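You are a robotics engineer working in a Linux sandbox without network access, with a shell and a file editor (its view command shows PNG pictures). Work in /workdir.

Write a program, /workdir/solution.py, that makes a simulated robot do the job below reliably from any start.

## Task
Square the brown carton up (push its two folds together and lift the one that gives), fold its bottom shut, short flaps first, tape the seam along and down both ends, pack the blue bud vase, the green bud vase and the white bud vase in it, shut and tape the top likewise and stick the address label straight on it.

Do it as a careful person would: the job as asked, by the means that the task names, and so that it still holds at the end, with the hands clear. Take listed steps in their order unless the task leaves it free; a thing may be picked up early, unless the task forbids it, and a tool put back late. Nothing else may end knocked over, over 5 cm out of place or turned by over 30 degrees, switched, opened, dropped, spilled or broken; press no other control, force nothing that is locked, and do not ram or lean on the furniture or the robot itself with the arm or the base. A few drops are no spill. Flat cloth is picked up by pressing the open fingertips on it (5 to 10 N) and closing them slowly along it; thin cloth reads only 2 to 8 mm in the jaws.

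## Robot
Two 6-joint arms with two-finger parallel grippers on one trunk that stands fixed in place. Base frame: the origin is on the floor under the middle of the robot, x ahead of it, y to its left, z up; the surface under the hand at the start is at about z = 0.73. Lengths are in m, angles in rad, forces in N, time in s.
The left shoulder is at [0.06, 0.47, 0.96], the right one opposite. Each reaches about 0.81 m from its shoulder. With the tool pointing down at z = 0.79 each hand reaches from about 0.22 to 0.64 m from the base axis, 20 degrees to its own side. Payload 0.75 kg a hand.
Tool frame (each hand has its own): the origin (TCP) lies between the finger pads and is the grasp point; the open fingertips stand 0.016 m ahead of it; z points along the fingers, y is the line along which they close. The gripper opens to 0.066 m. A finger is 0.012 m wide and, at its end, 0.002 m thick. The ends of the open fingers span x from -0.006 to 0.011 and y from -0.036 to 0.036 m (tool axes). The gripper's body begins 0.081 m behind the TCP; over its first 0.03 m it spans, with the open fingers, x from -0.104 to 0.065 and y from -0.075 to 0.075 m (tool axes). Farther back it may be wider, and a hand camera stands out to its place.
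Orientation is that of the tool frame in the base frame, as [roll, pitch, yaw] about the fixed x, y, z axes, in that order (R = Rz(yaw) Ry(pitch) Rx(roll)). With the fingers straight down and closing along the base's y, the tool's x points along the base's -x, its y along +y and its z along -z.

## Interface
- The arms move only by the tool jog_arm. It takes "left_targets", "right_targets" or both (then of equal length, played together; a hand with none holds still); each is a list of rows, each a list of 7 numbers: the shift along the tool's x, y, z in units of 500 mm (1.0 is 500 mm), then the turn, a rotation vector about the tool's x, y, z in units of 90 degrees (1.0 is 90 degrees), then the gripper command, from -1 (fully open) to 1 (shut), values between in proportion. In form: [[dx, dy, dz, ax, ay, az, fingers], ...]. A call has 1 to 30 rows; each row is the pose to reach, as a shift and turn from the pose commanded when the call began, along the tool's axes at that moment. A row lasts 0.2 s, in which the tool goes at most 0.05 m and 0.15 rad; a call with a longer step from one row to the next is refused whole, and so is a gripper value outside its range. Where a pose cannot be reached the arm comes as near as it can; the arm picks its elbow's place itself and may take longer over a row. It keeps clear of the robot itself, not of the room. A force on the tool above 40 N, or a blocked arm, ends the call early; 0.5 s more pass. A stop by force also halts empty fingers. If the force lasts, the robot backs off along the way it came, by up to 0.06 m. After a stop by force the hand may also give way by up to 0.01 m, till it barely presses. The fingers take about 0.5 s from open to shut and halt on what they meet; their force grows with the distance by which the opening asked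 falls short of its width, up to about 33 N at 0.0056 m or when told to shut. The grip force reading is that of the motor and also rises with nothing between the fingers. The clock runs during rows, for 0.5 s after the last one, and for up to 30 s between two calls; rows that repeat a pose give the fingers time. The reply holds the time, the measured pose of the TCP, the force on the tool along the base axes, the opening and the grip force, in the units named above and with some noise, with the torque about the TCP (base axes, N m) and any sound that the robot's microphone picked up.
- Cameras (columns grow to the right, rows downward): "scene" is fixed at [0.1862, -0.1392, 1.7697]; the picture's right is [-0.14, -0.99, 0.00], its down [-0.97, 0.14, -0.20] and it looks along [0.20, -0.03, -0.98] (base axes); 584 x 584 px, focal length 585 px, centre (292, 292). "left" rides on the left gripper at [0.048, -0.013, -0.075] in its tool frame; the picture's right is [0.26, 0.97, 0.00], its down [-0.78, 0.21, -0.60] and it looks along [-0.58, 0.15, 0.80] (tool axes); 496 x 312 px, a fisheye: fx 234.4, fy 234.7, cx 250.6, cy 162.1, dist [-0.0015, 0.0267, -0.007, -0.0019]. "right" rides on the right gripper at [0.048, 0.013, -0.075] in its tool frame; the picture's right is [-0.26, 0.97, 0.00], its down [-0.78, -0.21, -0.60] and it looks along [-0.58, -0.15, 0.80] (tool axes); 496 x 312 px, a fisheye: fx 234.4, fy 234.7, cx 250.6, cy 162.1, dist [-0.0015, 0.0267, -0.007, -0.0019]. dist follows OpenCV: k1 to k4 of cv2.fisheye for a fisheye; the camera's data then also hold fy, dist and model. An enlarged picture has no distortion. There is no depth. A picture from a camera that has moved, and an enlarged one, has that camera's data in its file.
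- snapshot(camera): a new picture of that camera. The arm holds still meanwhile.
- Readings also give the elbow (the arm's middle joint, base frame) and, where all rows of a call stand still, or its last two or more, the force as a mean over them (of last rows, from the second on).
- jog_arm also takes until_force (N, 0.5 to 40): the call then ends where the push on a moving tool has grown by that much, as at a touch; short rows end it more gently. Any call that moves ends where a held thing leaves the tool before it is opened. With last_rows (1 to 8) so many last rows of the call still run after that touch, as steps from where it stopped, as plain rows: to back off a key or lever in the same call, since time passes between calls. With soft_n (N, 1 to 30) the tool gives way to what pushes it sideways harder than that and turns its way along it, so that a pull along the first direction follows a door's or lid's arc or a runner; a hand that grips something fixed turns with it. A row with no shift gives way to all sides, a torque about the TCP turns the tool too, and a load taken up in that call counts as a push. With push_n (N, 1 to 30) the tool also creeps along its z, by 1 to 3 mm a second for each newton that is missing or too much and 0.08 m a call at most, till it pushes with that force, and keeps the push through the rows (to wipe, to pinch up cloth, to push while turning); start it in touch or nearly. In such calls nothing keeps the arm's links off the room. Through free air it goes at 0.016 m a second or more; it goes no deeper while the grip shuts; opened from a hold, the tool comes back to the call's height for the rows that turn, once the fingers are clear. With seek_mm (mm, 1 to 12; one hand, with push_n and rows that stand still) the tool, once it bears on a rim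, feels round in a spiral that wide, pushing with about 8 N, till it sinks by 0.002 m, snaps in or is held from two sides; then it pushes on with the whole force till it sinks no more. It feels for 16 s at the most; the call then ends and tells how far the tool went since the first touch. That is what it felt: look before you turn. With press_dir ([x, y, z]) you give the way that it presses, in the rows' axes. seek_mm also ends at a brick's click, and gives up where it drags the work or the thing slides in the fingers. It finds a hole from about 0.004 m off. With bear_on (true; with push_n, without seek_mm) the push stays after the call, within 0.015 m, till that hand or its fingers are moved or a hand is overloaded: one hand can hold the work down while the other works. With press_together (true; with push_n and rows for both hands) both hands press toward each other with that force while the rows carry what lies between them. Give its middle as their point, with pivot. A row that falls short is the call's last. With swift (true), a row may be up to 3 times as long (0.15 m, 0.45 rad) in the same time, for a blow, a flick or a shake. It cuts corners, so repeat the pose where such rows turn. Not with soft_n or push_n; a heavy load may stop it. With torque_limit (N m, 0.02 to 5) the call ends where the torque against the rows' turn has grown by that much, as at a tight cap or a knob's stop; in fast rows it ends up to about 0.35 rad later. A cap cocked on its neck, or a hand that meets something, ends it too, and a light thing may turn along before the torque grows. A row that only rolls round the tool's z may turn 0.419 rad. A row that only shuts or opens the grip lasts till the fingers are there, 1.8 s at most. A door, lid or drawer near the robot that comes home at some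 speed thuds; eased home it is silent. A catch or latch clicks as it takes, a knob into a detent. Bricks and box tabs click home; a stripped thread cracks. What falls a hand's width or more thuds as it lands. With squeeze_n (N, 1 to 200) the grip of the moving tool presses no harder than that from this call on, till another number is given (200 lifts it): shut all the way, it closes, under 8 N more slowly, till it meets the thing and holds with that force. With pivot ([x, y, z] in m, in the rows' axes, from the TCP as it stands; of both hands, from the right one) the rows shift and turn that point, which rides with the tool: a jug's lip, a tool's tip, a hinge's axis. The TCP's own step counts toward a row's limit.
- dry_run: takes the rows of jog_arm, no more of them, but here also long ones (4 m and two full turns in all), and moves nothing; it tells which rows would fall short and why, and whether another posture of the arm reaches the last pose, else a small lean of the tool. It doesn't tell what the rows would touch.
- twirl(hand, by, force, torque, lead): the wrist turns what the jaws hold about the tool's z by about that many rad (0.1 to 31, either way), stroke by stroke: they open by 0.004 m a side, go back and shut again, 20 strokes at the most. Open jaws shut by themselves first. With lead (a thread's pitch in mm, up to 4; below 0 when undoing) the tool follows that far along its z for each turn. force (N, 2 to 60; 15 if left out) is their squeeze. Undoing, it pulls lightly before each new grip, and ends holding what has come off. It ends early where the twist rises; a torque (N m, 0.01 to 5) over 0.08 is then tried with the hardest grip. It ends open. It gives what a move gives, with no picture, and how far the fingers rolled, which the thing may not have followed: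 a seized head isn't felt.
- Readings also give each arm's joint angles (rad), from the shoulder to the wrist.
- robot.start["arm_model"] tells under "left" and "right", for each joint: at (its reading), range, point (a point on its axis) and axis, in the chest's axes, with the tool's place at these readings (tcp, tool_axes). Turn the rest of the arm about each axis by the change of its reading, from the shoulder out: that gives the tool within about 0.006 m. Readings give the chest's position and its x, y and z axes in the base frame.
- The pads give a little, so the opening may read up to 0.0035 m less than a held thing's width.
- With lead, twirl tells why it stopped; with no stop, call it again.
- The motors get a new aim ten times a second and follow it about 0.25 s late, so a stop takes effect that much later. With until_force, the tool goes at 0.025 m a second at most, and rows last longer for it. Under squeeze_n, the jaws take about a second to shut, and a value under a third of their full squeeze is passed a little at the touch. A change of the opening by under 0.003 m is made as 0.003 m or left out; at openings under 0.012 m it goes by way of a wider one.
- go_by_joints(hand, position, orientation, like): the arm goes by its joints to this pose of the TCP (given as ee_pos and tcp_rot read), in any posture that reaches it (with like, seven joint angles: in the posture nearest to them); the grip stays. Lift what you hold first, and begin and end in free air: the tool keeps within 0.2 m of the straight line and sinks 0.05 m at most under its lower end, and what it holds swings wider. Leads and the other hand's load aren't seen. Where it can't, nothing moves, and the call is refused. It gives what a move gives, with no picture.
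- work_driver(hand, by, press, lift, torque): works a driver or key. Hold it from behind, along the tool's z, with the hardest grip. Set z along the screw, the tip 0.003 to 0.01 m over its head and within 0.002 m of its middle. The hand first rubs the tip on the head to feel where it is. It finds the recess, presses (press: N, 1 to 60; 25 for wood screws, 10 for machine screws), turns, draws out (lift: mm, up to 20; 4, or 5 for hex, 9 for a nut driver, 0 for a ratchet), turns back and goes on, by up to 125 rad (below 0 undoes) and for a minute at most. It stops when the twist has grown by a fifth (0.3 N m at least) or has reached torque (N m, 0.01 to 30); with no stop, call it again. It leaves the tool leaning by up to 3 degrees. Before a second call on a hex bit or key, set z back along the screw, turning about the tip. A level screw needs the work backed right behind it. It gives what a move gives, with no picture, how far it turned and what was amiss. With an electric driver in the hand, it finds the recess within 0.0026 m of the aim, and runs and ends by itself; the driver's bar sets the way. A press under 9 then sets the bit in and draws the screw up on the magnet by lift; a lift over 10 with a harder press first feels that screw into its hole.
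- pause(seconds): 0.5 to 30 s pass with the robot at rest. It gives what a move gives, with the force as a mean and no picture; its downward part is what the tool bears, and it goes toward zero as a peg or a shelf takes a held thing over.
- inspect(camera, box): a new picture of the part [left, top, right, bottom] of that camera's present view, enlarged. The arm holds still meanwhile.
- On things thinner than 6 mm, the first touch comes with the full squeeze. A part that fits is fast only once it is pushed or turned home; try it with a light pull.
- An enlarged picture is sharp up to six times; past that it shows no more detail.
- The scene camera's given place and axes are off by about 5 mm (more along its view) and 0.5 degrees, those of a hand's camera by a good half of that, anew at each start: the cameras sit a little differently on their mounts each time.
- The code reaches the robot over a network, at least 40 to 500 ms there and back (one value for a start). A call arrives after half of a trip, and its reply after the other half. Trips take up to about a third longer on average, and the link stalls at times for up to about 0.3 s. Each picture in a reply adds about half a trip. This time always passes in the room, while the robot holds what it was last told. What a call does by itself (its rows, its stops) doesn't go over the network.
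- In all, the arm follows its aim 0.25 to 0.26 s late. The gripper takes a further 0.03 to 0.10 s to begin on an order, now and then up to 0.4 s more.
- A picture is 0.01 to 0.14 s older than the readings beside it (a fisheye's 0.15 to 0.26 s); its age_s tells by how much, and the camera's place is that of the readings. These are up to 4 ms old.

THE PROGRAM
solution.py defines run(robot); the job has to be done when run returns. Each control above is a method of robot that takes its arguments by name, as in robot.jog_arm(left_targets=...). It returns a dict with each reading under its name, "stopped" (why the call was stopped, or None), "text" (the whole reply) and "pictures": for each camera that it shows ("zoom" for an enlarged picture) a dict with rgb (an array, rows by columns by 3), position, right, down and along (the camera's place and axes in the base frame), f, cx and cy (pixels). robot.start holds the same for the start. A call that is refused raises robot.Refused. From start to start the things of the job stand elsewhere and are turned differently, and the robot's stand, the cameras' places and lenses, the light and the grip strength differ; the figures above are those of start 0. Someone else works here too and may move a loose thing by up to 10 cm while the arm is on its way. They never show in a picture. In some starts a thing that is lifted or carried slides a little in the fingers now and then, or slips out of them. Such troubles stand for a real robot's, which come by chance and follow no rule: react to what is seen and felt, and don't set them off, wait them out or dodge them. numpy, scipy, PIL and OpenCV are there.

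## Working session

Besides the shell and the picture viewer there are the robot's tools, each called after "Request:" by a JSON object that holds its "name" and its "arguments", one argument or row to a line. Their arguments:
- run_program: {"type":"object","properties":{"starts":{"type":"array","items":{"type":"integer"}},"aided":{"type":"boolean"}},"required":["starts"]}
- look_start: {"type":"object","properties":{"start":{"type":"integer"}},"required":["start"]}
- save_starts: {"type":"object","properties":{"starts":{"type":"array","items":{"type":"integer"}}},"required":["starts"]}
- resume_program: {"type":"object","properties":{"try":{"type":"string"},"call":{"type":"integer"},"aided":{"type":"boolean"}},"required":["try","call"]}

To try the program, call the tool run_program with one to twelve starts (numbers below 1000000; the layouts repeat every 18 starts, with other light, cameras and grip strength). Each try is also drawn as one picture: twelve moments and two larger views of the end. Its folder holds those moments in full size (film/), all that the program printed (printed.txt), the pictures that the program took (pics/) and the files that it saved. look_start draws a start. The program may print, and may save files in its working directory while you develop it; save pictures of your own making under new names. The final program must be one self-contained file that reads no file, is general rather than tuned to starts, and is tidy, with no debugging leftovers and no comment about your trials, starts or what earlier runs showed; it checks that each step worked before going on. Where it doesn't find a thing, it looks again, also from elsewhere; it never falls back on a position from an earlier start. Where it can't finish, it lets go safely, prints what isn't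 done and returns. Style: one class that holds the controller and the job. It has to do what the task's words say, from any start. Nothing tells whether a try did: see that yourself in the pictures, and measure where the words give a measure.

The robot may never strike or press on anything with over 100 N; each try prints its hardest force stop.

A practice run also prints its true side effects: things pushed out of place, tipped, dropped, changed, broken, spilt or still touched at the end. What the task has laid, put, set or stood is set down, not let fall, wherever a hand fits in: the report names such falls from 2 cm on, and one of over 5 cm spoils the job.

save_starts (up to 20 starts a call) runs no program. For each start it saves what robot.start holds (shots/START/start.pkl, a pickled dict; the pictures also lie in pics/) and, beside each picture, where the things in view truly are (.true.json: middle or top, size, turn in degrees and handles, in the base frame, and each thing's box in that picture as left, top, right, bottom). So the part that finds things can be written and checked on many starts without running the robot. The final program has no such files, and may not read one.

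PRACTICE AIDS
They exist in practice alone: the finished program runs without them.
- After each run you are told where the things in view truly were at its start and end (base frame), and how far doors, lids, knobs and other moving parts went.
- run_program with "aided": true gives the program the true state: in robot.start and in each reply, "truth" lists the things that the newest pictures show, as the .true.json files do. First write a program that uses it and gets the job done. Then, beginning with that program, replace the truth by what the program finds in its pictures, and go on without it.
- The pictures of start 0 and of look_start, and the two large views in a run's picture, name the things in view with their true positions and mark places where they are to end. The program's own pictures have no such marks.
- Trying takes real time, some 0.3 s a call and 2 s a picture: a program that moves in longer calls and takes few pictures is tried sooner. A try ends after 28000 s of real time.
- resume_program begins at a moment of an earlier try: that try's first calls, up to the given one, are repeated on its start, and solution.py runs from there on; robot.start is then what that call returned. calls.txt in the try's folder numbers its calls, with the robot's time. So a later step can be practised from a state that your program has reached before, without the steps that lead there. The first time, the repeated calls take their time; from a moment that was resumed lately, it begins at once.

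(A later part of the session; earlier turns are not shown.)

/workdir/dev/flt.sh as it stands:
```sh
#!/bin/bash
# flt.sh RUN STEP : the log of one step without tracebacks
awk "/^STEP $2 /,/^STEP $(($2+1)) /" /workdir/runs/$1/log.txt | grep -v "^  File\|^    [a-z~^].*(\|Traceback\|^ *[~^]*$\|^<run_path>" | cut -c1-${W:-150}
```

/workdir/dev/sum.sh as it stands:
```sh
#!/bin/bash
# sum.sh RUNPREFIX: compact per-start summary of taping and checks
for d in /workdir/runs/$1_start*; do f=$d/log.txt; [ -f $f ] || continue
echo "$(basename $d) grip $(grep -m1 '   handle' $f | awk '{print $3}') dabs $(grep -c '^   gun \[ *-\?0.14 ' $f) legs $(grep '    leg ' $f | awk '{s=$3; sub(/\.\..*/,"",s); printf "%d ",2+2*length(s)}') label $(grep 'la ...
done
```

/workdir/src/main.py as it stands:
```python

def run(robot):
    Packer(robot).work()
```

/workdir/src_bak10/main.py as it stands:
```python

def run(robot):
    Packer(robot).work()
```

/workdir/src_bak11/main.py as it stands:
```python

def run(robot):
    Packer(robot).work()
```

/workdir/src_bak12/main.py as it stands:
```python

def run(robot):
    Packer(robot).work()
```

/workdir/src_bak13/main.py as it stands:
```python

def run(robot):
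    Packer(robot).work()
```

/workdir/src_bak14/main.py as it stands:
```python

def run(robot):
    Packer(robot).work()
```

View /workdir/view/a.png

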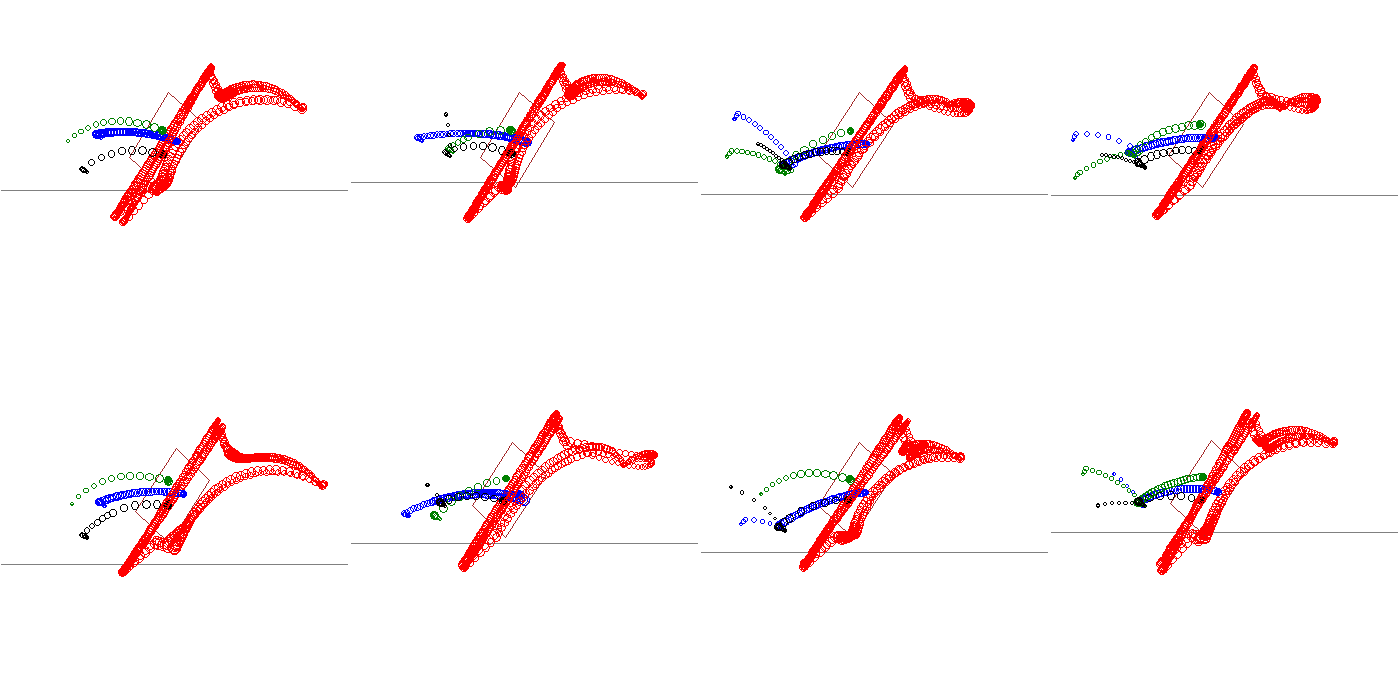

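Request:
{"name": "run_program", "arguments": {
  "starts": [4076,4077,4078,4079,4080,4081]
}}

```text
start 4076: the program ran to its end; ended at 1937 s after 1313 calls; force stops 0; side effects: none; picture: runs/155_start4076/film.png
truly, at the start (base frame, m): brown carton middle [0.401, -0.127, 0.732], turned -82.0 degrees; bud vase middle [0.348, 0.215, 0.777], turned 75.0 degrees; brown carton inside top [0.359, -0.133, 0.798], turned -82.0 degrees; bud vase middle [0.331, 0.12, 0.777], turned 75.0 degrees; bud vase middle [0.42, 0.15, 0.777], turned 75.0 degrees; address label middle [0.538, 0.106, 0.805], turned -89.0 degrees; brown carton left bottom flap middle [0.319, -0.103, 0.738], turned to 0.0 degrees (shut 90.0, open 0.0); vase board middle [0.377, 0.157, 0.736], turned -105.0 degrees; brown carton left wall middle [0.396, -0.092, 0.738], turned to 2.0 degrees (shut 90.0, open 0.0); brown carton front bottom flap middle [0.321, -0.138, 0.732], turned to 0.0 degrees (shut 90.0, open 0.0); brown carton left top flap middle [0.473, -0.081, 0.738], turned to 0.0 degrees (shut 90.0, open 0.0); brown carton front top flap middle [0.482, -0.115, 0.732], turned to 0.0 degrees (shut 90.0, open 0.0); brown carton back bottom flap middle [0.339, -0.267, 0.74], turned to 0.0 degrees (shut 90.0, open 0.0); brown carton back wall middle [0.42, -0.255, 0.74], turned to 178.0 degrees (shut 90.0, open 0.0); label feeder middle [0.57, 0.106, 0.767], turned -89.0 degrees; brown carton back top flap middle [0.5, -0.244, 0.74], turned to 0.0 degrees (shut 90.0, open 0.0)
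truly, at the end (base frame, m): brown carton middle [0.448, -0.115, 0.78], turned -39.0 degrees; address label middle [0.429, -0.147, 0.83], turned -128.0 degrees; brown carton back top flap middle [0.387, -0.195, 0.828], turned to 89.7 degrees (shut 90.0, open 0.0); brown carton left top flap middle [0.354, -0.124, 0.824], turned to 90.0 degrees (shut 90.0, open 0.0); brown carton back wall middle [0.366, -0.22, 0.78], turned to 91.1 degrees (shut 90.0, open 0.0); brown carton left wall middle [0.328, -0.104, 0.78], turned to 88.9 degrees (shut 90.0, open 0.0); brown carton front top flap middle [0.427, -0.141, 0.828], turned to 90.4 degrees (shut 90.0, open 0.0); brown carton right top flap middle [0.46, -0.212, 0.824], turned to 90.1 degrees (shut 90.0, open 0.0); vase board middle [0.377, 0.157, 0.736], turned -105.0 degrees; brown carton right wall middle [0.486, -0.232, 0.78], turned to 88.9 degrees (shut 90.0, open 0.0); red tape gun middle [0.425, -0.501, 0.759], turned 5.0 degrees
truly, parts that move: brown carton left bottom flap turns from 90 (shut) to 0 (open) degrees: 0 at the start, 0 to 141.6 on the way, 89.6 at the end; brown carton left wall turns from 90 (shut) to 0 (open) degrees: 2 at the start, 2 to 135 on the way, 88.9 at the end; brown carton front bottom flap turns from 90 (shut) to 0 (open) degrees: 0 at the start, -22.4 to 90.4 on the way, 90 at the end; brown carton left top flap turns from 90 (shut) to 0 (open) degrees: 0 at the start, 0 to 137.9 on the way, 90 at the end; brown carton front top flap turns from 90 (shut) to 0 (open) degrees: 0 at the start, -23 to 90.4 on the way, 90.4 at the end; brown carton back bottom flap turns from 90 (shut) to 0 (open) degrees: 0 at the start, -29.1 to 90.4 on the way, 90 at the end; brown carton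 back wall turns from 90 (shut) to 0 (open) degrees: 178 at the start, 45 to 178 on the way, 91.1 at the end; brown carton back top flap turns from 90 (shut) to 0 (open) degrees: 0 at the start, -26.8 to 90.4 on the way, 89.7 at the end
TROUBLE 12 call 951 <run_path>.Trouble: the right hand has lost its hold
TROUBLE 14 call 1171 <run_path>.Trouble: the tape gun was not found
TROUBLE 14 call 1202 <run_path>.Trouble: the tape gun has been moved
TROUBLE 14 call 1227 <run_path>.Trouble: the tape gun has been moved
end 1937.3 calls 1309 real 1220 step 14 MB 233

start 4077: the program ran to its end; ended at 1700 s after 1109 calls; force stops 0; side effects: none; picture: runs/155_start4077/film.png
truly, at the start (base frame, m): bud vase middle [0.406, 0.235, 0.777], turned 1.0 degrees; brown carton inside top [0.419, -0.064, 0.798], turned -105.0 degrees; bud vase middle [0.311, 0.224, 0.777], turned 1.0 degrees; bud vase middle [0.366, 0.148, 0.777], turned 1.0 degrees; address label middle [0.553, 0.205, 0.805], turned -90.0 degrees; vase board middle [0.359, 0.191, 0.736], turned -179.0 degrees; brown carton left bottom flap middle [0.394, -0.021, 0.738], turned to 0.0 degrees (shut 90.0, open 0.0); brown carton front bottom flap middle [0.381, -0.054, 0.732], turned to 0.0 degrees (shut 90.0, open 0.0); brown carton back bottom flap middle [0.349, -0.18, 0.74], turned to 0.0 degrees (shut 90.0, open 0.0); brown carton left wall middle [0.469, -0.041, 0.738], turned to 2.0 degrees (shut 90.0, open 0.0); brown carton right bottom flap middle [0.344, -0.215, 0.734], turned to -0.0 degrees (shut 90.0, open 0.0); label feeder middle [0.585, 0.205, 0.767], turned -90.0 degrees; brown carton back wall middle [0.428, -0.201, 0.74], turned to 178.0 degrees (shut 90.0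, open 0.0); brown carton right wall middle [0.419, -0.235, 0.734], turned to 2.0 degrees (shut 90.0, open 0.0); brown carton left top flap middle [0.544, -0.06, 0.738], turned to 0.0 degrees (shut 90.0, open 0.0); brown carton front top flap middle [0.539, -0.095, 0.732], turned to 0.0 degrees (shut 90.0, open 0.0)
truly, at the end (base frame, m): brown carton middle [0.442, -0.112, 0.78], turned -39.0 degrees; address label middle [0.423, -0.143, 0.83], turned -127.0 degrees; brown carton back top flap middle [0.381, -0.192, 0.828], turned to 89.7 degrees (shut 90.0, open 0.0); brown carton left top flap middle [0.348, -0.121, 0.824], turned to 90.0 degrees (shut 90.0, open 0.0); brown carton back wall middle [0.36, -0.217, 0.78], turned to 90.9 degrees (shut 90.0, open 0.0); brown carton left wall middle [0.322, -0.101, 0.78], turned to 89.1 degrees (shut 90.0, open 0.0); brown carton front top flap middle [0.422, -0.138, 0.828], turned to 90.4 degrees (shut 90.0, open 0.0); vase board middle [0.359, 0.191, 0.736], turned -179.0 degrees; brown carton right top flap middle [0.454, -0.209, 0.824], turned to 90.1 degrees (shut 90.0, open 0.0); brown carton back bottom flap middle [0.381, -0.192, 0.732], turned to 90.0 degrees (shut 90.0, open 0.0); brown carton right wall middle [0.48, -0.229, 0.78], turned to 89.1 degrees (shut 90.0, open 0.0); red tape gun middle [0.461, -0.39, 0.759], turned -5.0 degrees
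truly, parts that move: brown carton left bottom flap turns from 90 (shut) to 0 (open) degrees: 0 at the start, 0 to 139.2 on the way, 89.7 at the end; brown carton front bottom flap turns from 90 (shut) to 0 (open) degrees: 0 at the start, -22.7 to 90.4 on the way, 90 at the end; brown carton back bottom flap turns from 90 (shut) to 0 (open) degrees: 0 at the start, -28.8 to 90.4 on the way, 90 at the end; brown carton left wall turns from 90 (shut) to 0 (open) degrees: 2 at the start, 2 to 135 on the way, 89.1 at the end; brown carton right bottom flap turns from 90 (shut) to 0 (open) degrees: -0 at the start, -0 to 146.1 on the way, 89.7 at the end; brown carton back wall turns from 90 (shut) to 0 (open) degrees: 178 at the start, 45 to 178 on the way, 90.9 at the end; brown carton right wall turns from 90 (shut) to 0 (open) degrees: 2 at the start, 2 to 135 on the way, 89.1 at the end; brown carton left top flap turns from 90 (shut) to 0 (open) degrees: 0 at the start, 0 to 140.1 on the way, 90 at the end
end 1700.0 calls 1106 real 1010 step 14 MB 232

start 4078: the program ran to its end; ended at 1808 s after 1162 calls; force stops 0; side effects: none; picture: runs/155_start4078/film.png
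truly, at the start (base frame, m): brown carton middle [0.365, -0.179, 0.732], turned -77.0 degrees; bud vase middle [0.392, 0.193, 0.777], turned -6.0 degrees; brown carton inside top [0.324, -0.188, 0.798], turned -77.0 degrees; bud vase middle [0.295, 0.196, 0.777], turned -6.0 degrees; bud vase middle [0.34, 0.112, 0.777], turned -6.0 degrees; address label middle [0.503, 0.055, 0.805], turned -90.0 degrees; vase board middle [0.339, 0.156, 0.736], turned 174.0 degrees; label feeder middle [0.535, 0.055, 0.767], turned -90.0 degrees; brown carton left bottom flap middle [0.282, -0.162, 0.738], turned to 0.0 degrees (shut 90.0, open 0.0); brown carton left wall middle [0.358, -0.145, 0.738], turned to 2.0 degrees (shut 90.0, open 0.0); brown carton front bottom flap middle [0.286, -0.197, 0.732], turned to 0.0 degrees (shut 90.0, open 0.0); brown carton left top flap middle [0.433, -0.128, 0.738], turned to 0.0 degrees (shut 90.0, open 0.0); brown carton front top flap middle [0.445, -0.161, 0.732], turned to 0.0 degrees (shut 90.0, open 0.0); brown carton back bottom flap middle [0.314, -0.324, 0.74], turned to 0.0 degrees (shut 90.0, open 0.0); brown carton back wall middle [0.393, -0.306, 0.74], turned to 178.0 degrees (shut 90.0, open 0.0); brown carton back top flap middle [0.473, -0.288, 0.74], turned to 0.0 degrees (shut 90.0, open 0.0)
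truly, at the end (base frame, m): brown carton middle [0.443, -0.104, 0.78], turned -40.0 degrees; brown carton inside top [0.4, -0.155, 0.738], turned -40.0 degrees; address label middle [0.425, -0.134, 0.83], turned -128.0 degrees; brown carton back top flap middle [0.379, -0.182, 0.828], turned to 89.7 degrees (shut 90.0, open 0.0); brown carton left top flap middle [0.348, -0.112, 0.824], turned to 90.0 degrees (shut 90.0, open 0.0); brown carton back wall middle [0.358, -0.207, 0.78], turned to 90.4 degrees (shut 90.0, open 0.0); brown carton left wall middle [0.322, -0.091, 0.78], turned to 89.6 degrees (shut 90.0, open 0.0); vase board middle [0.344, 0.194, 0.736], turned 173.0 degrees; brown carton front top flap middle [0.422, -0.13, 0.828], turned to 90.4 degrees (shut 90.0, open 0.0); brown carton right top flap middle [0.453, -0.2, 0.824], turned to 90.0 degrees (shut 90.0, open 0.0); brown carton right wall middle [0.478, -0.221, 0.78], turned to 89.6 degrees (shut 90.0, open 0.0)
truly, parts that move: brown carton left bottom flap turns from 90 (shut) to 0 (open) degrees: 0 at the start, 0 to 139.4 on the way, 89.7 at the end; brown carton left wall turns from 90 (shut) to 0 (open) degrees: 2 at the start, 2 to 135 on the way, 89.6 at the end; brown carton front bottom flap turns from 90 (shut) to 0 (open) degrees: 0 at the start, -18.5 to 90.4 on the way, 90 at the end; brown carton left top flap turns from 90 (shut) to 0 (open) degrees: 0 at the start, 0 to 138.8 on the way, 90 at the end; brown carton front top flap turns from 90 (shut) to 0 (open) degrees: 0 at the start, -24.6 to 90.4 on the way, 90.4 at the end; brown carton back bottom flap turns from 90 (shut) to 0 (open) degrees: 0 at the start, -30.8 to 90.4 on the way, 90 at the end; brown carton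 back wall turns from 90 (shut) to 0 (open) degrees: 178 at the start, 45 to 178 on the way, 90.4 at the end; brown carton back top flap turns from 90 (shut) to 0 (open) degrees: 0 at the start, -25.3 to 90.4 on the way, 89.7 at the end
end 1807.5 calls 1158 real 1058 step 14 MB 233

start 4079: the program ran to its end; ended at 1601 s after 1143 calls; force stops 0; side effects: none; picture: runs/155_start4079/film.png
truly, at the start (base frame, m): brown carton middle [0.388, -0.334, 0.732], turned -63.0 degrees; bud vase middle [0.373, 0.011, 0.777], turned -93.0 degrees; brown carton inside top [0.351, -0.353, 0.798], turned -63.0 degrees; bud vase middle [0.371, 0.107, 0.777], turned -93.0 degrees; bud vase middle [0.29, 0.058, 0.777], turned -93.0 degrees; address label middle [0.477, -0.06, 0.805], turned -80.0 degrees; vase board middle [0.333, 0.061, 0.736], turned 87.0 degrees; label feeder middle [0.508, -0.054, 0.767], turned -80.0 degrees; brown carton back wall middle [0.448, -0.449, 0.74], turned to 178.0 degrees (shut 90.0, open 0.0); brown carton back top flap middle [0.52, -0.412, 0.74], turned to 0.0 degrees (shut 90.0, open 0.0); brown carton left wall middle [0.372, -0.303, 0.738], turned to 2.0 degrees (shut 90.0, open 0.0); brown carton back bottom flap middle [0.375, -0.487, 0.74], turned to 0.0 degrees (shut 90.0, open 0.0); brown carton front top flap middle [0.46, -0.297, 0.732], turned to 0.0 degrees (shut 90.0, open 0.0); brown carton left top flap middle [0.441, -0.267, 0.738], turned to 0.0 degrees (shut 90.0, open 0.0); brown carton front bottom flap middle [0.316, -0.371, 0.732], turned to 0.0 degrees (shut 90.0, open 0.0); brown carton left bottom flap middle [0.303, -0.338, 0.738], turned to 0.0 degrees (shut 90.0, open 0.0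)
truly, at the end (base frame, m): brown carton middle [0.428, -0.158, 0.78], turned -38.0 degrees; address label middle [0.405, -0.183, 0.83], turned -128.0 degrees; brown carton left top flap middle [0.333, -0.168, 0.824], turned to 90.0 degrees (shut 90.0, open 0.0); brown carton back top flap middle [0.366, -0.237, 0.828], turned to 89.6 degrees (shut 90.0, open 0.0); brown carton left wall middle [0.307, -0.147, 0.78], turned to 89.3 degrees (shut 90.0, open 0.0); brown carton back wall middle [0.346, -0.263, 0.78], turned to 90.7 degrees (shut 90.0, open 0.0); brown carton front top flap middle [0.407, -0.184, 0.828], turned to 90.4 degrees (shut 90.0, open 0.0); brown carton right top flap middle [0.44, -0.253, 0.824], turned to 90.1 degrees (shut 90.0, open 0.0); vase board middle [0.333, 0.061, 0.736], turned 87.0 degrees; brown carton right wall middle [0.466, -0.274, 0.78], turned to 89.3 degrees (shut 90.0, open 0.0)
truly, parts that move: brown carton back wall turns from 90 (shut) to 0 (open) degrees: 178 at the start, 45 to 178 on the way, 90.7 at the end; brown carton back top flap turns from 90 (shut) to 0 (open) degrees: 0 at the start, -23 to 90.4 on the way, 89.6 at the end; brown carton left wall turns from 90 (shut) to 0 (open) degrees: 2 at the start, 2 to 135 on the way, 89.3 at the end; brown carton back bottom flap turns from 90 (shut) to 0 (open) degrees: 0 at the start, -31.1 to 90.4 on the way, 90 at the end; brown carton front top flap turns from 90 (shut) to 0 (open) degrees: 0 at the start, -28.8 to 90.4 on the way, 90.4 at the end; brown carton left top flap turns from 90 (shut) to 0 (open) degrees: 0 at the start, 0 to 137.8 on the way, 90 at the end; brown carton front bottom flap turns from 90 (shut) to 0 (open) degrees: 0 at the start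, -26.2 to 90.4 on the way, 90 at the end; brown carton left bottom flap turns from 90 (shut) to 0 (open) degrees: 0 at the start, 0 to 138.1 on the way, 89.7 at the end
TROUBLE 8 call 609 <run_path>.Trouble: the blue vase has been moved
end 1600.8 calls 1141 real 1013 step 14 MB 232

start 4080: the program ran to its end; ended at 1817 s after 1048 calls; force stops 0; side effects: none; picture: runs/155_start4080/film.png
truly, at the start (base frame, m): brown carton middle [0.361, -0.284, 0.732], turned -46.0 degrees; bud vase middle [0.359, -0.016, 0.777], turned -98.0 degrees; brown carton inside top [0.331, -0.313, 0.798], turned -46.0 degrees; bud vase middle [0.364, 0.08, 0.777], turned -98.0 degrees; bud vase middle [0.28, 0.039, 0.777], turned -98.0 degrees; address label middle [0.491, -0.092, 0.805], turned -92.0 degrees; brown carton left bottom flap middle [0.281, -0.312, 0.738], turned to 0.0 degrees (shut 90.0, open 0.0); brown carton left wall middle [0.337, -0.258, 0.738], turned to 2.0 degrees (shut 90.0, open 0.0); brown carton front bottom flap middle [0.303, -0.34, 0.732], turned to 0.1 degrees (shut 90.0, open 0.0); vase board middle [0.323, 0.038, 0.736], turned 82.0 degrees; brown carton left top flap middle [0.393, -0.205, 0.738], turned to 0.0 degrees (shut 90.0, open 0.0); brown carton back bottom flap middle [0.392, -0.434, 0.74], turned to 0.0 degrees (shut 90.0, open 0.0); brown carton front top flap middle [0.42, -0.228, 0.732], turned to 0.0 degrees (shut 90.0, open 0.0); brown carton back wall middle [0.451, -0.378, 0.74], turned to 178.0 degrees (shut 90.0, open 0.0); brown carton back top flap middle [0.51, -0.321, 0.74], turned to -0.2 degrees (shut 90.0, open 0.0); label feeder middle [0.523, -0.093, 0.767], turned -92.0 degrees
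truly, at the end (base frame, m): brown carton middle [0.429, -0.161, 0.78], turned -39.0 degrees; address label middle [0.407, -0.19, 0.83], turned -128.0 degrees; brown carton left top flap middle [0.334, -0.17, 0.824], turned to 90.1 degrees (shut 90.0, open 0.0); brown carton back top flap middle [0.366, -0.24, 0.828], turned to 89.6 degrees (shut 90.0, open 0.0); brown carton left wall middle [0.308, -0.149, 0.78], turned to 89.4 degrees (shut 90.0, open 0.0); brown carton back wall middle [0.344, -0.265, 0.78], turned to 90.6 degrees (shut 90.0, open 0.0); brown carton front top flap middle [0.407, -0.187, 0.828], turned to 90.4 degrees (shut 90.0, open 0.0); brown carton right top flap middle [0.439, -0.257, 0.824], turned to 90.1 degrees (shut 90.0, open 0.0); vase board middle [0.323, 0.038, 0.736], turned 82.0 degrees; brown carton right wall middle [0.465, -0.278, 0.78], turned to 89.4 degrees (shut 90.0, open 0.0)
truly, parts that move: brown carton left bottom flap turns from 90 (shut) to 0 (open) degrees: 0 at the start, 0 to 139.2 on the way, 89.6 at the end; brown carton left wall turns from 90 (shut) to 0 (open) degrees: 2 at the start, 2 to 135 on the way, 89.4 at the end; brown carton front bottom flap turns from 90 (shut) to 0 (open) degrees: 0.1 at the start, -17.1 to 90.5 on the way, 90 at the end; brown carton left top flap turns from 90 (shut) to 0 (open) degrees: 0 at the start, 0 to 139.4 on the way, 90.1 at the end; brown carton back bottom flap turns from 90 (shut) to 0 (open) degrees: 0 at the start, -35.7 to 90.4 on the way, 90 at the end; brown carton front top flap turns from 90 (shut) to 0 (open) degrees: 0 at the start, -23.9 to 90.4 on the way, 90.4 at the end; brown carton back wall turns from 90 (shut) to 0 (open) degrees: 178 at the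 start, 45 to 178 on the way, 90.6 at the end; brown carton back top flap turns from 90 (shut) to 0 (open) degrees: -0.2 at the start, -24.5 to 90.4 on the way, 89.6 at the end
end 1816.7 calls 1046 real 1059 step 14 MB 233

start 4081: the program ran to its end; ended at 1604 s after 1095 calls; force stops 0; side effects: none; picture: runs/155_start4081/film.png
truly, at the start (base frame, m): brown carton middle [0.443, -0.182, 0.732], turned -98.0 degrees; bud vase middle [0.311, 0.107, 0.777], turned 106.0 degrees; brown carton inside top [0.401, -0.176, 0.798], turned -98.0 degrees; bud vase middle [0.346, 0.017, 0.777], turned 106.0 degrees; bud vase middle [0.406, 0.09, 0.777], turned 106.0 degrees; address label middle [0.527, 0.005, 0.805], turned -84.0 degrees; vase board middle [0.366, 0.073, 0.736], turned -74.0 degrees; brown carton back wall middle [0.425, -0.311, 0.74], turned to 178.0 degrees (shut 90.0, open 0.0); brown carton back top flap middle [0.506, -0.321, 0.74], turned to 0.0 degrees (shut 90.0, open 0.0); brown carton back bottom flap middle [0.345, -0.3, 0.74], turned to 0.0 degrees (shut 90.0, open 0.0); label feeder middle [0.559, 0.008, 0.767], turned -84.0 degrees; brown carton front top flap middle [0.523, -0.193, 0.732], turned to 0.0 degrees (shut 90.0, open 0.0); brown carton left wall middle [0.447, -0.147, 0.738], turned to 2.0 degrees (shut 90.0, open 0.0); brown carton left top flap middle [0.524, -0.157, 0.738], turned to 0.0 degrees (shut 90.0, open 0.0); brown carton front bottom flap middle [0.362, -0.171, 0.732], turned to 0.0 degrees (shut 90.0, open 0.0); brown carton left bottom flap middle [0.371, -0.137, 0.738], turned to 0.0 degrees (shut 90.0, open 0.0)
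truly, at the end (base frame, m): brown carton middle [0.446, -0.112, 0.78], turned -40.0 degrees; address label middle [0.426, -0.139, 0.83], turned -130.0 degrees; brown carton back top flap middle [0.383, -0.191, 0.828], turned to 89.7 degrees (shut 90.0, open 0.0); brown carton left top flap middle [0.351, -0.12, 0.824], turned to 90.0 degrees (shut 90.0, open 0.0); brown carton back wall middle [0.362, -0.217, 0.78], turned to 91.2 degrees (shut 90.0, open 0.0); brown carton left wall middle [0.325, -0.1, 0.78], turned to 88.8 degrees (shut 90.0, open 0.0); brown carton front top flap middle [0.424, -0.138, 0.828], turned to 90.4 degrees (shut 90.0, open 0.0); brown carton right top flap middle [0.456, -0.209, 0.824], turned to 90.2 degrees (shut 90.0, open 0.0); vase board middle [0.355, 0.113, 0.736], turned -74.0 degrees; brown carton right wall middle [0.482, -0.23, 0.78], turned to 88.8 degrees (shut 90.0, open 0.0)
truly, parts that move: brown carton back wall turns from 90 (shut) to 0 (open) degrees: 178 at the start, 45 to 178 on the way, 91.2 at the end; brown carton back top flap turns from 90 (shut) to 0 (open) degrees: 0 at the start, -25 to 90.4 on the way, 89.7 at the end; brown carton back bottom flap turns from 90 (shut) to 0 (open) degrees: 0 at the start, -30 to 90.4 on the way, 90 at the end; brown carton front top flap turns from 90 (shut) to 0 (open) degrees: 0 at the start, -27.9 to 90.4 on the way, 90.4 at the end; brown carton left wall turns from 90 (shut) to 0 (open) degrees: 2 at the start, 2 to 135.1 on the way, 88.8 at the end; brown carton left top flap turns from 90 (shut) to 0 (open) degrees: 0 at the start, 0 to 142 on the way, 90 at the end; brown carton front bottom flap turns from 90 (shut) to 0 (open) degrees: 0 at the start, -22.8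 to 90.4 on the way, 90 at the end; brown carton left bottom flap turns from 90 (shut) to 0 (open) degrees: 0 at the start, 0 to 141.2 on the way, 89.6 at the end
end 1603.3 calls 1093 real 999 step 14 MB 232
```

```bash
cd /workdir; dev/sum.sh 155
```

```text
155_start4076 grip 33.2 dabs 22 legs 58 54 58 58  label  2.902 -4.501 0.905 hold (-90,18,38)(90,0,30)
155_start4077 grip 33.5 dabs 24 legs 58 58 58 58  label  1.766 -2.771 1.604 hold (-90,18,38)(90,0,30)
155_start4078 grip 31.4 dabs 24 legs 58 58 58 58  label  5.06 -3.867 1.406 hold (-90,18,38)(90,0,30)
155_start4079 grip 33.1 dabs 33 legs 58 58 58 58  label -1.408 1.226 0.583 hold (-90,10,38)(90,10,30)
155_start4080 grip 33.1 dabs 22 legs 58 58 58 58  label -0.566 -1.613 0.988 hold (-90,10,38)(90,10,30)
155_start4081 grip 32.3 dabs 28 legs 58 58 58 58  label 1.181 0.258 0.148 hold (-90,18,38)(90,0,30)
```

```bash
cd /workdir; f=runs/155_start4076/log.txt; grep -n "gun fit" $f | head -3; grep MARK $f | tail -3; W=170 dev/flt.sh 155_start4076 12 | grep -v "^   gun \[\|slip\|leg \|redder" | tail -14; W=170 dev/flt.sh 155_start4076 14 | grep -v "^   gun \[\|things" | tail -50
```

```text
4:   gun fit 2 [ 0.567 -0.531  9.004] [0.7] 0.937888198757764 151
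60:   gun fit 2 [ 0.567 -0.529  9.285] [0.59] 0.863905325443787 146
214:   gun fit 2 [ 0.566 -0.533  6.995] [0.71] 0.8409090909090909 148
MARK m12 call 834 t 1205.8
MARK m13 call 1009 t 1452.3
MARK m14 call 1101 t 1591.1
   >> 948 ['stopped in row 22 (right hand): the held thing left the tool; the commanded pose is now the measured one']
Trouble with shutting and taping the top: the right hand has lost its hold.
TROUBLE 12 call 951 <run_path>.Trouble: the right hand has lost its hold
ution.py", line 1392, in ferry
   l [ 0.473 -0.033  0.925] e[ 3 -1 12] F[ 6 -4 -3] r [ 0.391 -0.528  0.862] e[ 0 -2  0] F[0 3 2]
 [1378] trouble:  
  things []
   watch [0.0]
   gun fit 2 [ 0.582 -0.535  4.845] [0.19, 0.26] 0.5068493150684932 37
   gun fit 3 [ 0.578 -0.527  7.147] [0.16, 0.26] 0.40559440559440557 58
   box [ 0.401 -0.168] [140.938  90.588  84.077  83.048  89.51   85.518] [0.66, 0.7, 0.67, 0.85, 0.88] 0.8754406580493537
 [1451] after:  
MARK m13 call 1009 t 1452.3
STEP 13 sticking the label on
   gun fit 4 [   0.068   -0.576 -177.465] [0.16, 0.25] 0.22608695652173913 52
   gun fit 1 [ 0.516 -0.498  0.265] [0.31, 0.37] 0.4 28
   gun fit 6 [   0.064   -0.585 -174.933] [0.14, 0.24] 0.22485207100591717 76
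   gun fit 5 [   0.065   -0.576 -177.536] [0.14, 0.24] 0.24666666666666667 74
   gun fit 1 [ 0.522 -0.487  2.582] [0.19, 0.19] 0.352112676056338 25
Trouble with laying the tape gun back: the tape gun was not found.
TROUBLE 14 call 1171 <run_path>.Trouble: the tape gun was not found
(most recent call last):
   l [0.169 0.258 0.985] e[-3  3  1] F[1 0 0] r [ 0.399 -0.581  0.994] e[1 1 1] F[-7  5 -3]
 [1718] trouble:  
   watch [0.0, 0.87]
   gun fit 2 [   0.062   -0.577 -177.383] [0.19, 0.24] 0.6071428571428571 34
   gun fit 3 [   0.068   -0.601 -172.303] [0.16, 0.23] 0.36585365853658536 45
   gun fit 2 [   0.05    -0.573 -178.667] [0.26, 0.39] 0.4230769230769231 55
   gun fit 2 [   0.052   -0.579 -177.276] [0.19, 0.26] 0.3178294573643411 41
   hang (88, 0) 0.03
   gun near 0.29411764705882354 10
Trouble with laying the tape gun back: the tape gun has been moved.
TROUBLE 14 call 1202 <run_path>.Trouble: the tape gun has been moved
   l [0.169 0.257 0.985] e[-3  3  2] F[2 0 0] r [ 0.3   -0.534  0.783] e[-2  0  0] F[ 3 -1  7]
 [1768] trouble:  
   watch [0.0, 0.09]
   gun fit 2 [   0.062   -0.573 -178.686] [0.2, 0.27] 0.24812030075187969 33
   gun fit 3 [ 0.507 -0.478  7.036] [0.2, 0.29] 0.3048128342245989 57
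   gun fit 2 [ 0.512 -0.451 13.128] [0.18, 0.27] 0.3511450381679389 46
   hang (88, 0) 0.01602146119616983
   gun near 0.30303030303030304 10
Trouble with laying the tape gun back: the tape gun has been moved.
TROUBLE 14 call 1227 <run_path>.Trouble: the tape gun has been moved
   l [0.169 0.258 0.985] e[-2  3  2] F[ 0 -1  1] r [ 0.274 -0.54   0.783] e[0 1 0] F[ 2 -2  8]
 [1800] trouble:  
   watch [0.0, 0.0]
   gun fit 2 [ 0.511 -0.492  2.241] [0.31, 0.38] 0.40336134453781514 48
   gun fit 2 [   0.065   -0.582 -175.926] [0.18, 0.22] 0.2702702702702703 30
   gun fit 3 [   0.07    -0.604 -170.846] [0.17, 0.27] 0.3333333333333333 57
   hang (88, 0) 0.03
   gun near 0.5 16
   gun fit 2 [ 0.5   -0.505 12.823] [0.59, 0.25] 0.9104477611940298 122
   gun fit 2 [ 0.5   -0.506 12.545] [0.62, 0.32] 0.9325153374233128 152
   hang (88, 0) 0.01169010895163601
   gun near 0.9186046511627907 79
   gun fit 2 [ 0.561 -0.534  6.571] [0.58, 0.28] 0.8846153846153846 138
   gun q [-0.34  -0.132  2.63   1.522  0.281  1.258] [-0.34   0.447  2.641  2.655  0.633  0.04 ] 0.20055071935349167
   gun near 1.0 62
   handle 0.0217 32.8
   slip [ 0.399 -1.075 -1.253] [-0.148 -0.658 -0.262] [0.91]
  laid l [0.169 0.258 0.985] e[-2  3  2] F[0 0 0] r [ 0.393 -0.521  0.739] e[1 1 1] F[-8  3 10]
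 [1937] after:  
The carton is packed, taped and labelled.
end 1937.3 calls 1309 real 1220 step 14 MB 233
```

```bash
cd /workdir; ls; ls src; wc -l src/[0-9]_*.py src/main.py
```

```text
__pycache__
dev
pics
runs
shots
solution.py
src
src_bak1
src_bak10
src_bak11
src_bak12
src_bak13
src_bak14
src_bak2
src_bak3
src_bak4
src_bak5
src_bak6
src_bak7
src_bak8
src_bak9
start0
view
1_base.py
2_models.py
3_vision.py
4_calibration.py
5_moves.py
6_control.py
7_find.py
8_stages.py
9_job.py
dev.py
e1.py
e2.py
e3.py
ed.py
layouts.pkl
legs.pkl
lib.py
main.py
mk.sh
mock.pkl
mock.py
near.pkl
sites.pkl
t1.py
t10.py
t11.py
t12.py
t13.py
t14.py
t15.py
t16.py
t17.py
t18.py
t19.py
t2.py
t20.py
t21.py
t22.py
t23.py
t24.py
t25.py
t26.py
t27.py
t28.py
t29.py
t3.py
t30.py
t31.py
t32.py
t33.py
t34.py
t35.py
t36.py
t37.py
t38.py
t39.py
t4.py
t40.py
t41.py
t42.py
t43.py
t44.py
t45.py
t46.py
t47.py
t48.py
t49.py
t5.py
t50.py
t51.py
t52.py
t53.py
t54.py
t55.py
t56.py
t57.py
t58.py
t59.py
t6.py
t60.py
t61.py
t62.py
t63.py
t64.py
t65.py
t66.py
t67.py
t68.py
t69.py
t7.py
t70.py
t71.py
t72.py
t73.py
t8.py
t9.py
t_util.py
wrap.py
x
   294 src/1_base.py
   137 src/2_models.py
   226 src/3_vision.py
    51 src/4_calibration.py
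   432 src/5_moves.py
   314 src/6_control.py
   238 src/7_find.py
   728 src/8_stages.py
   172 src/9_job.py
     3 src/main.py
  2595 total
```

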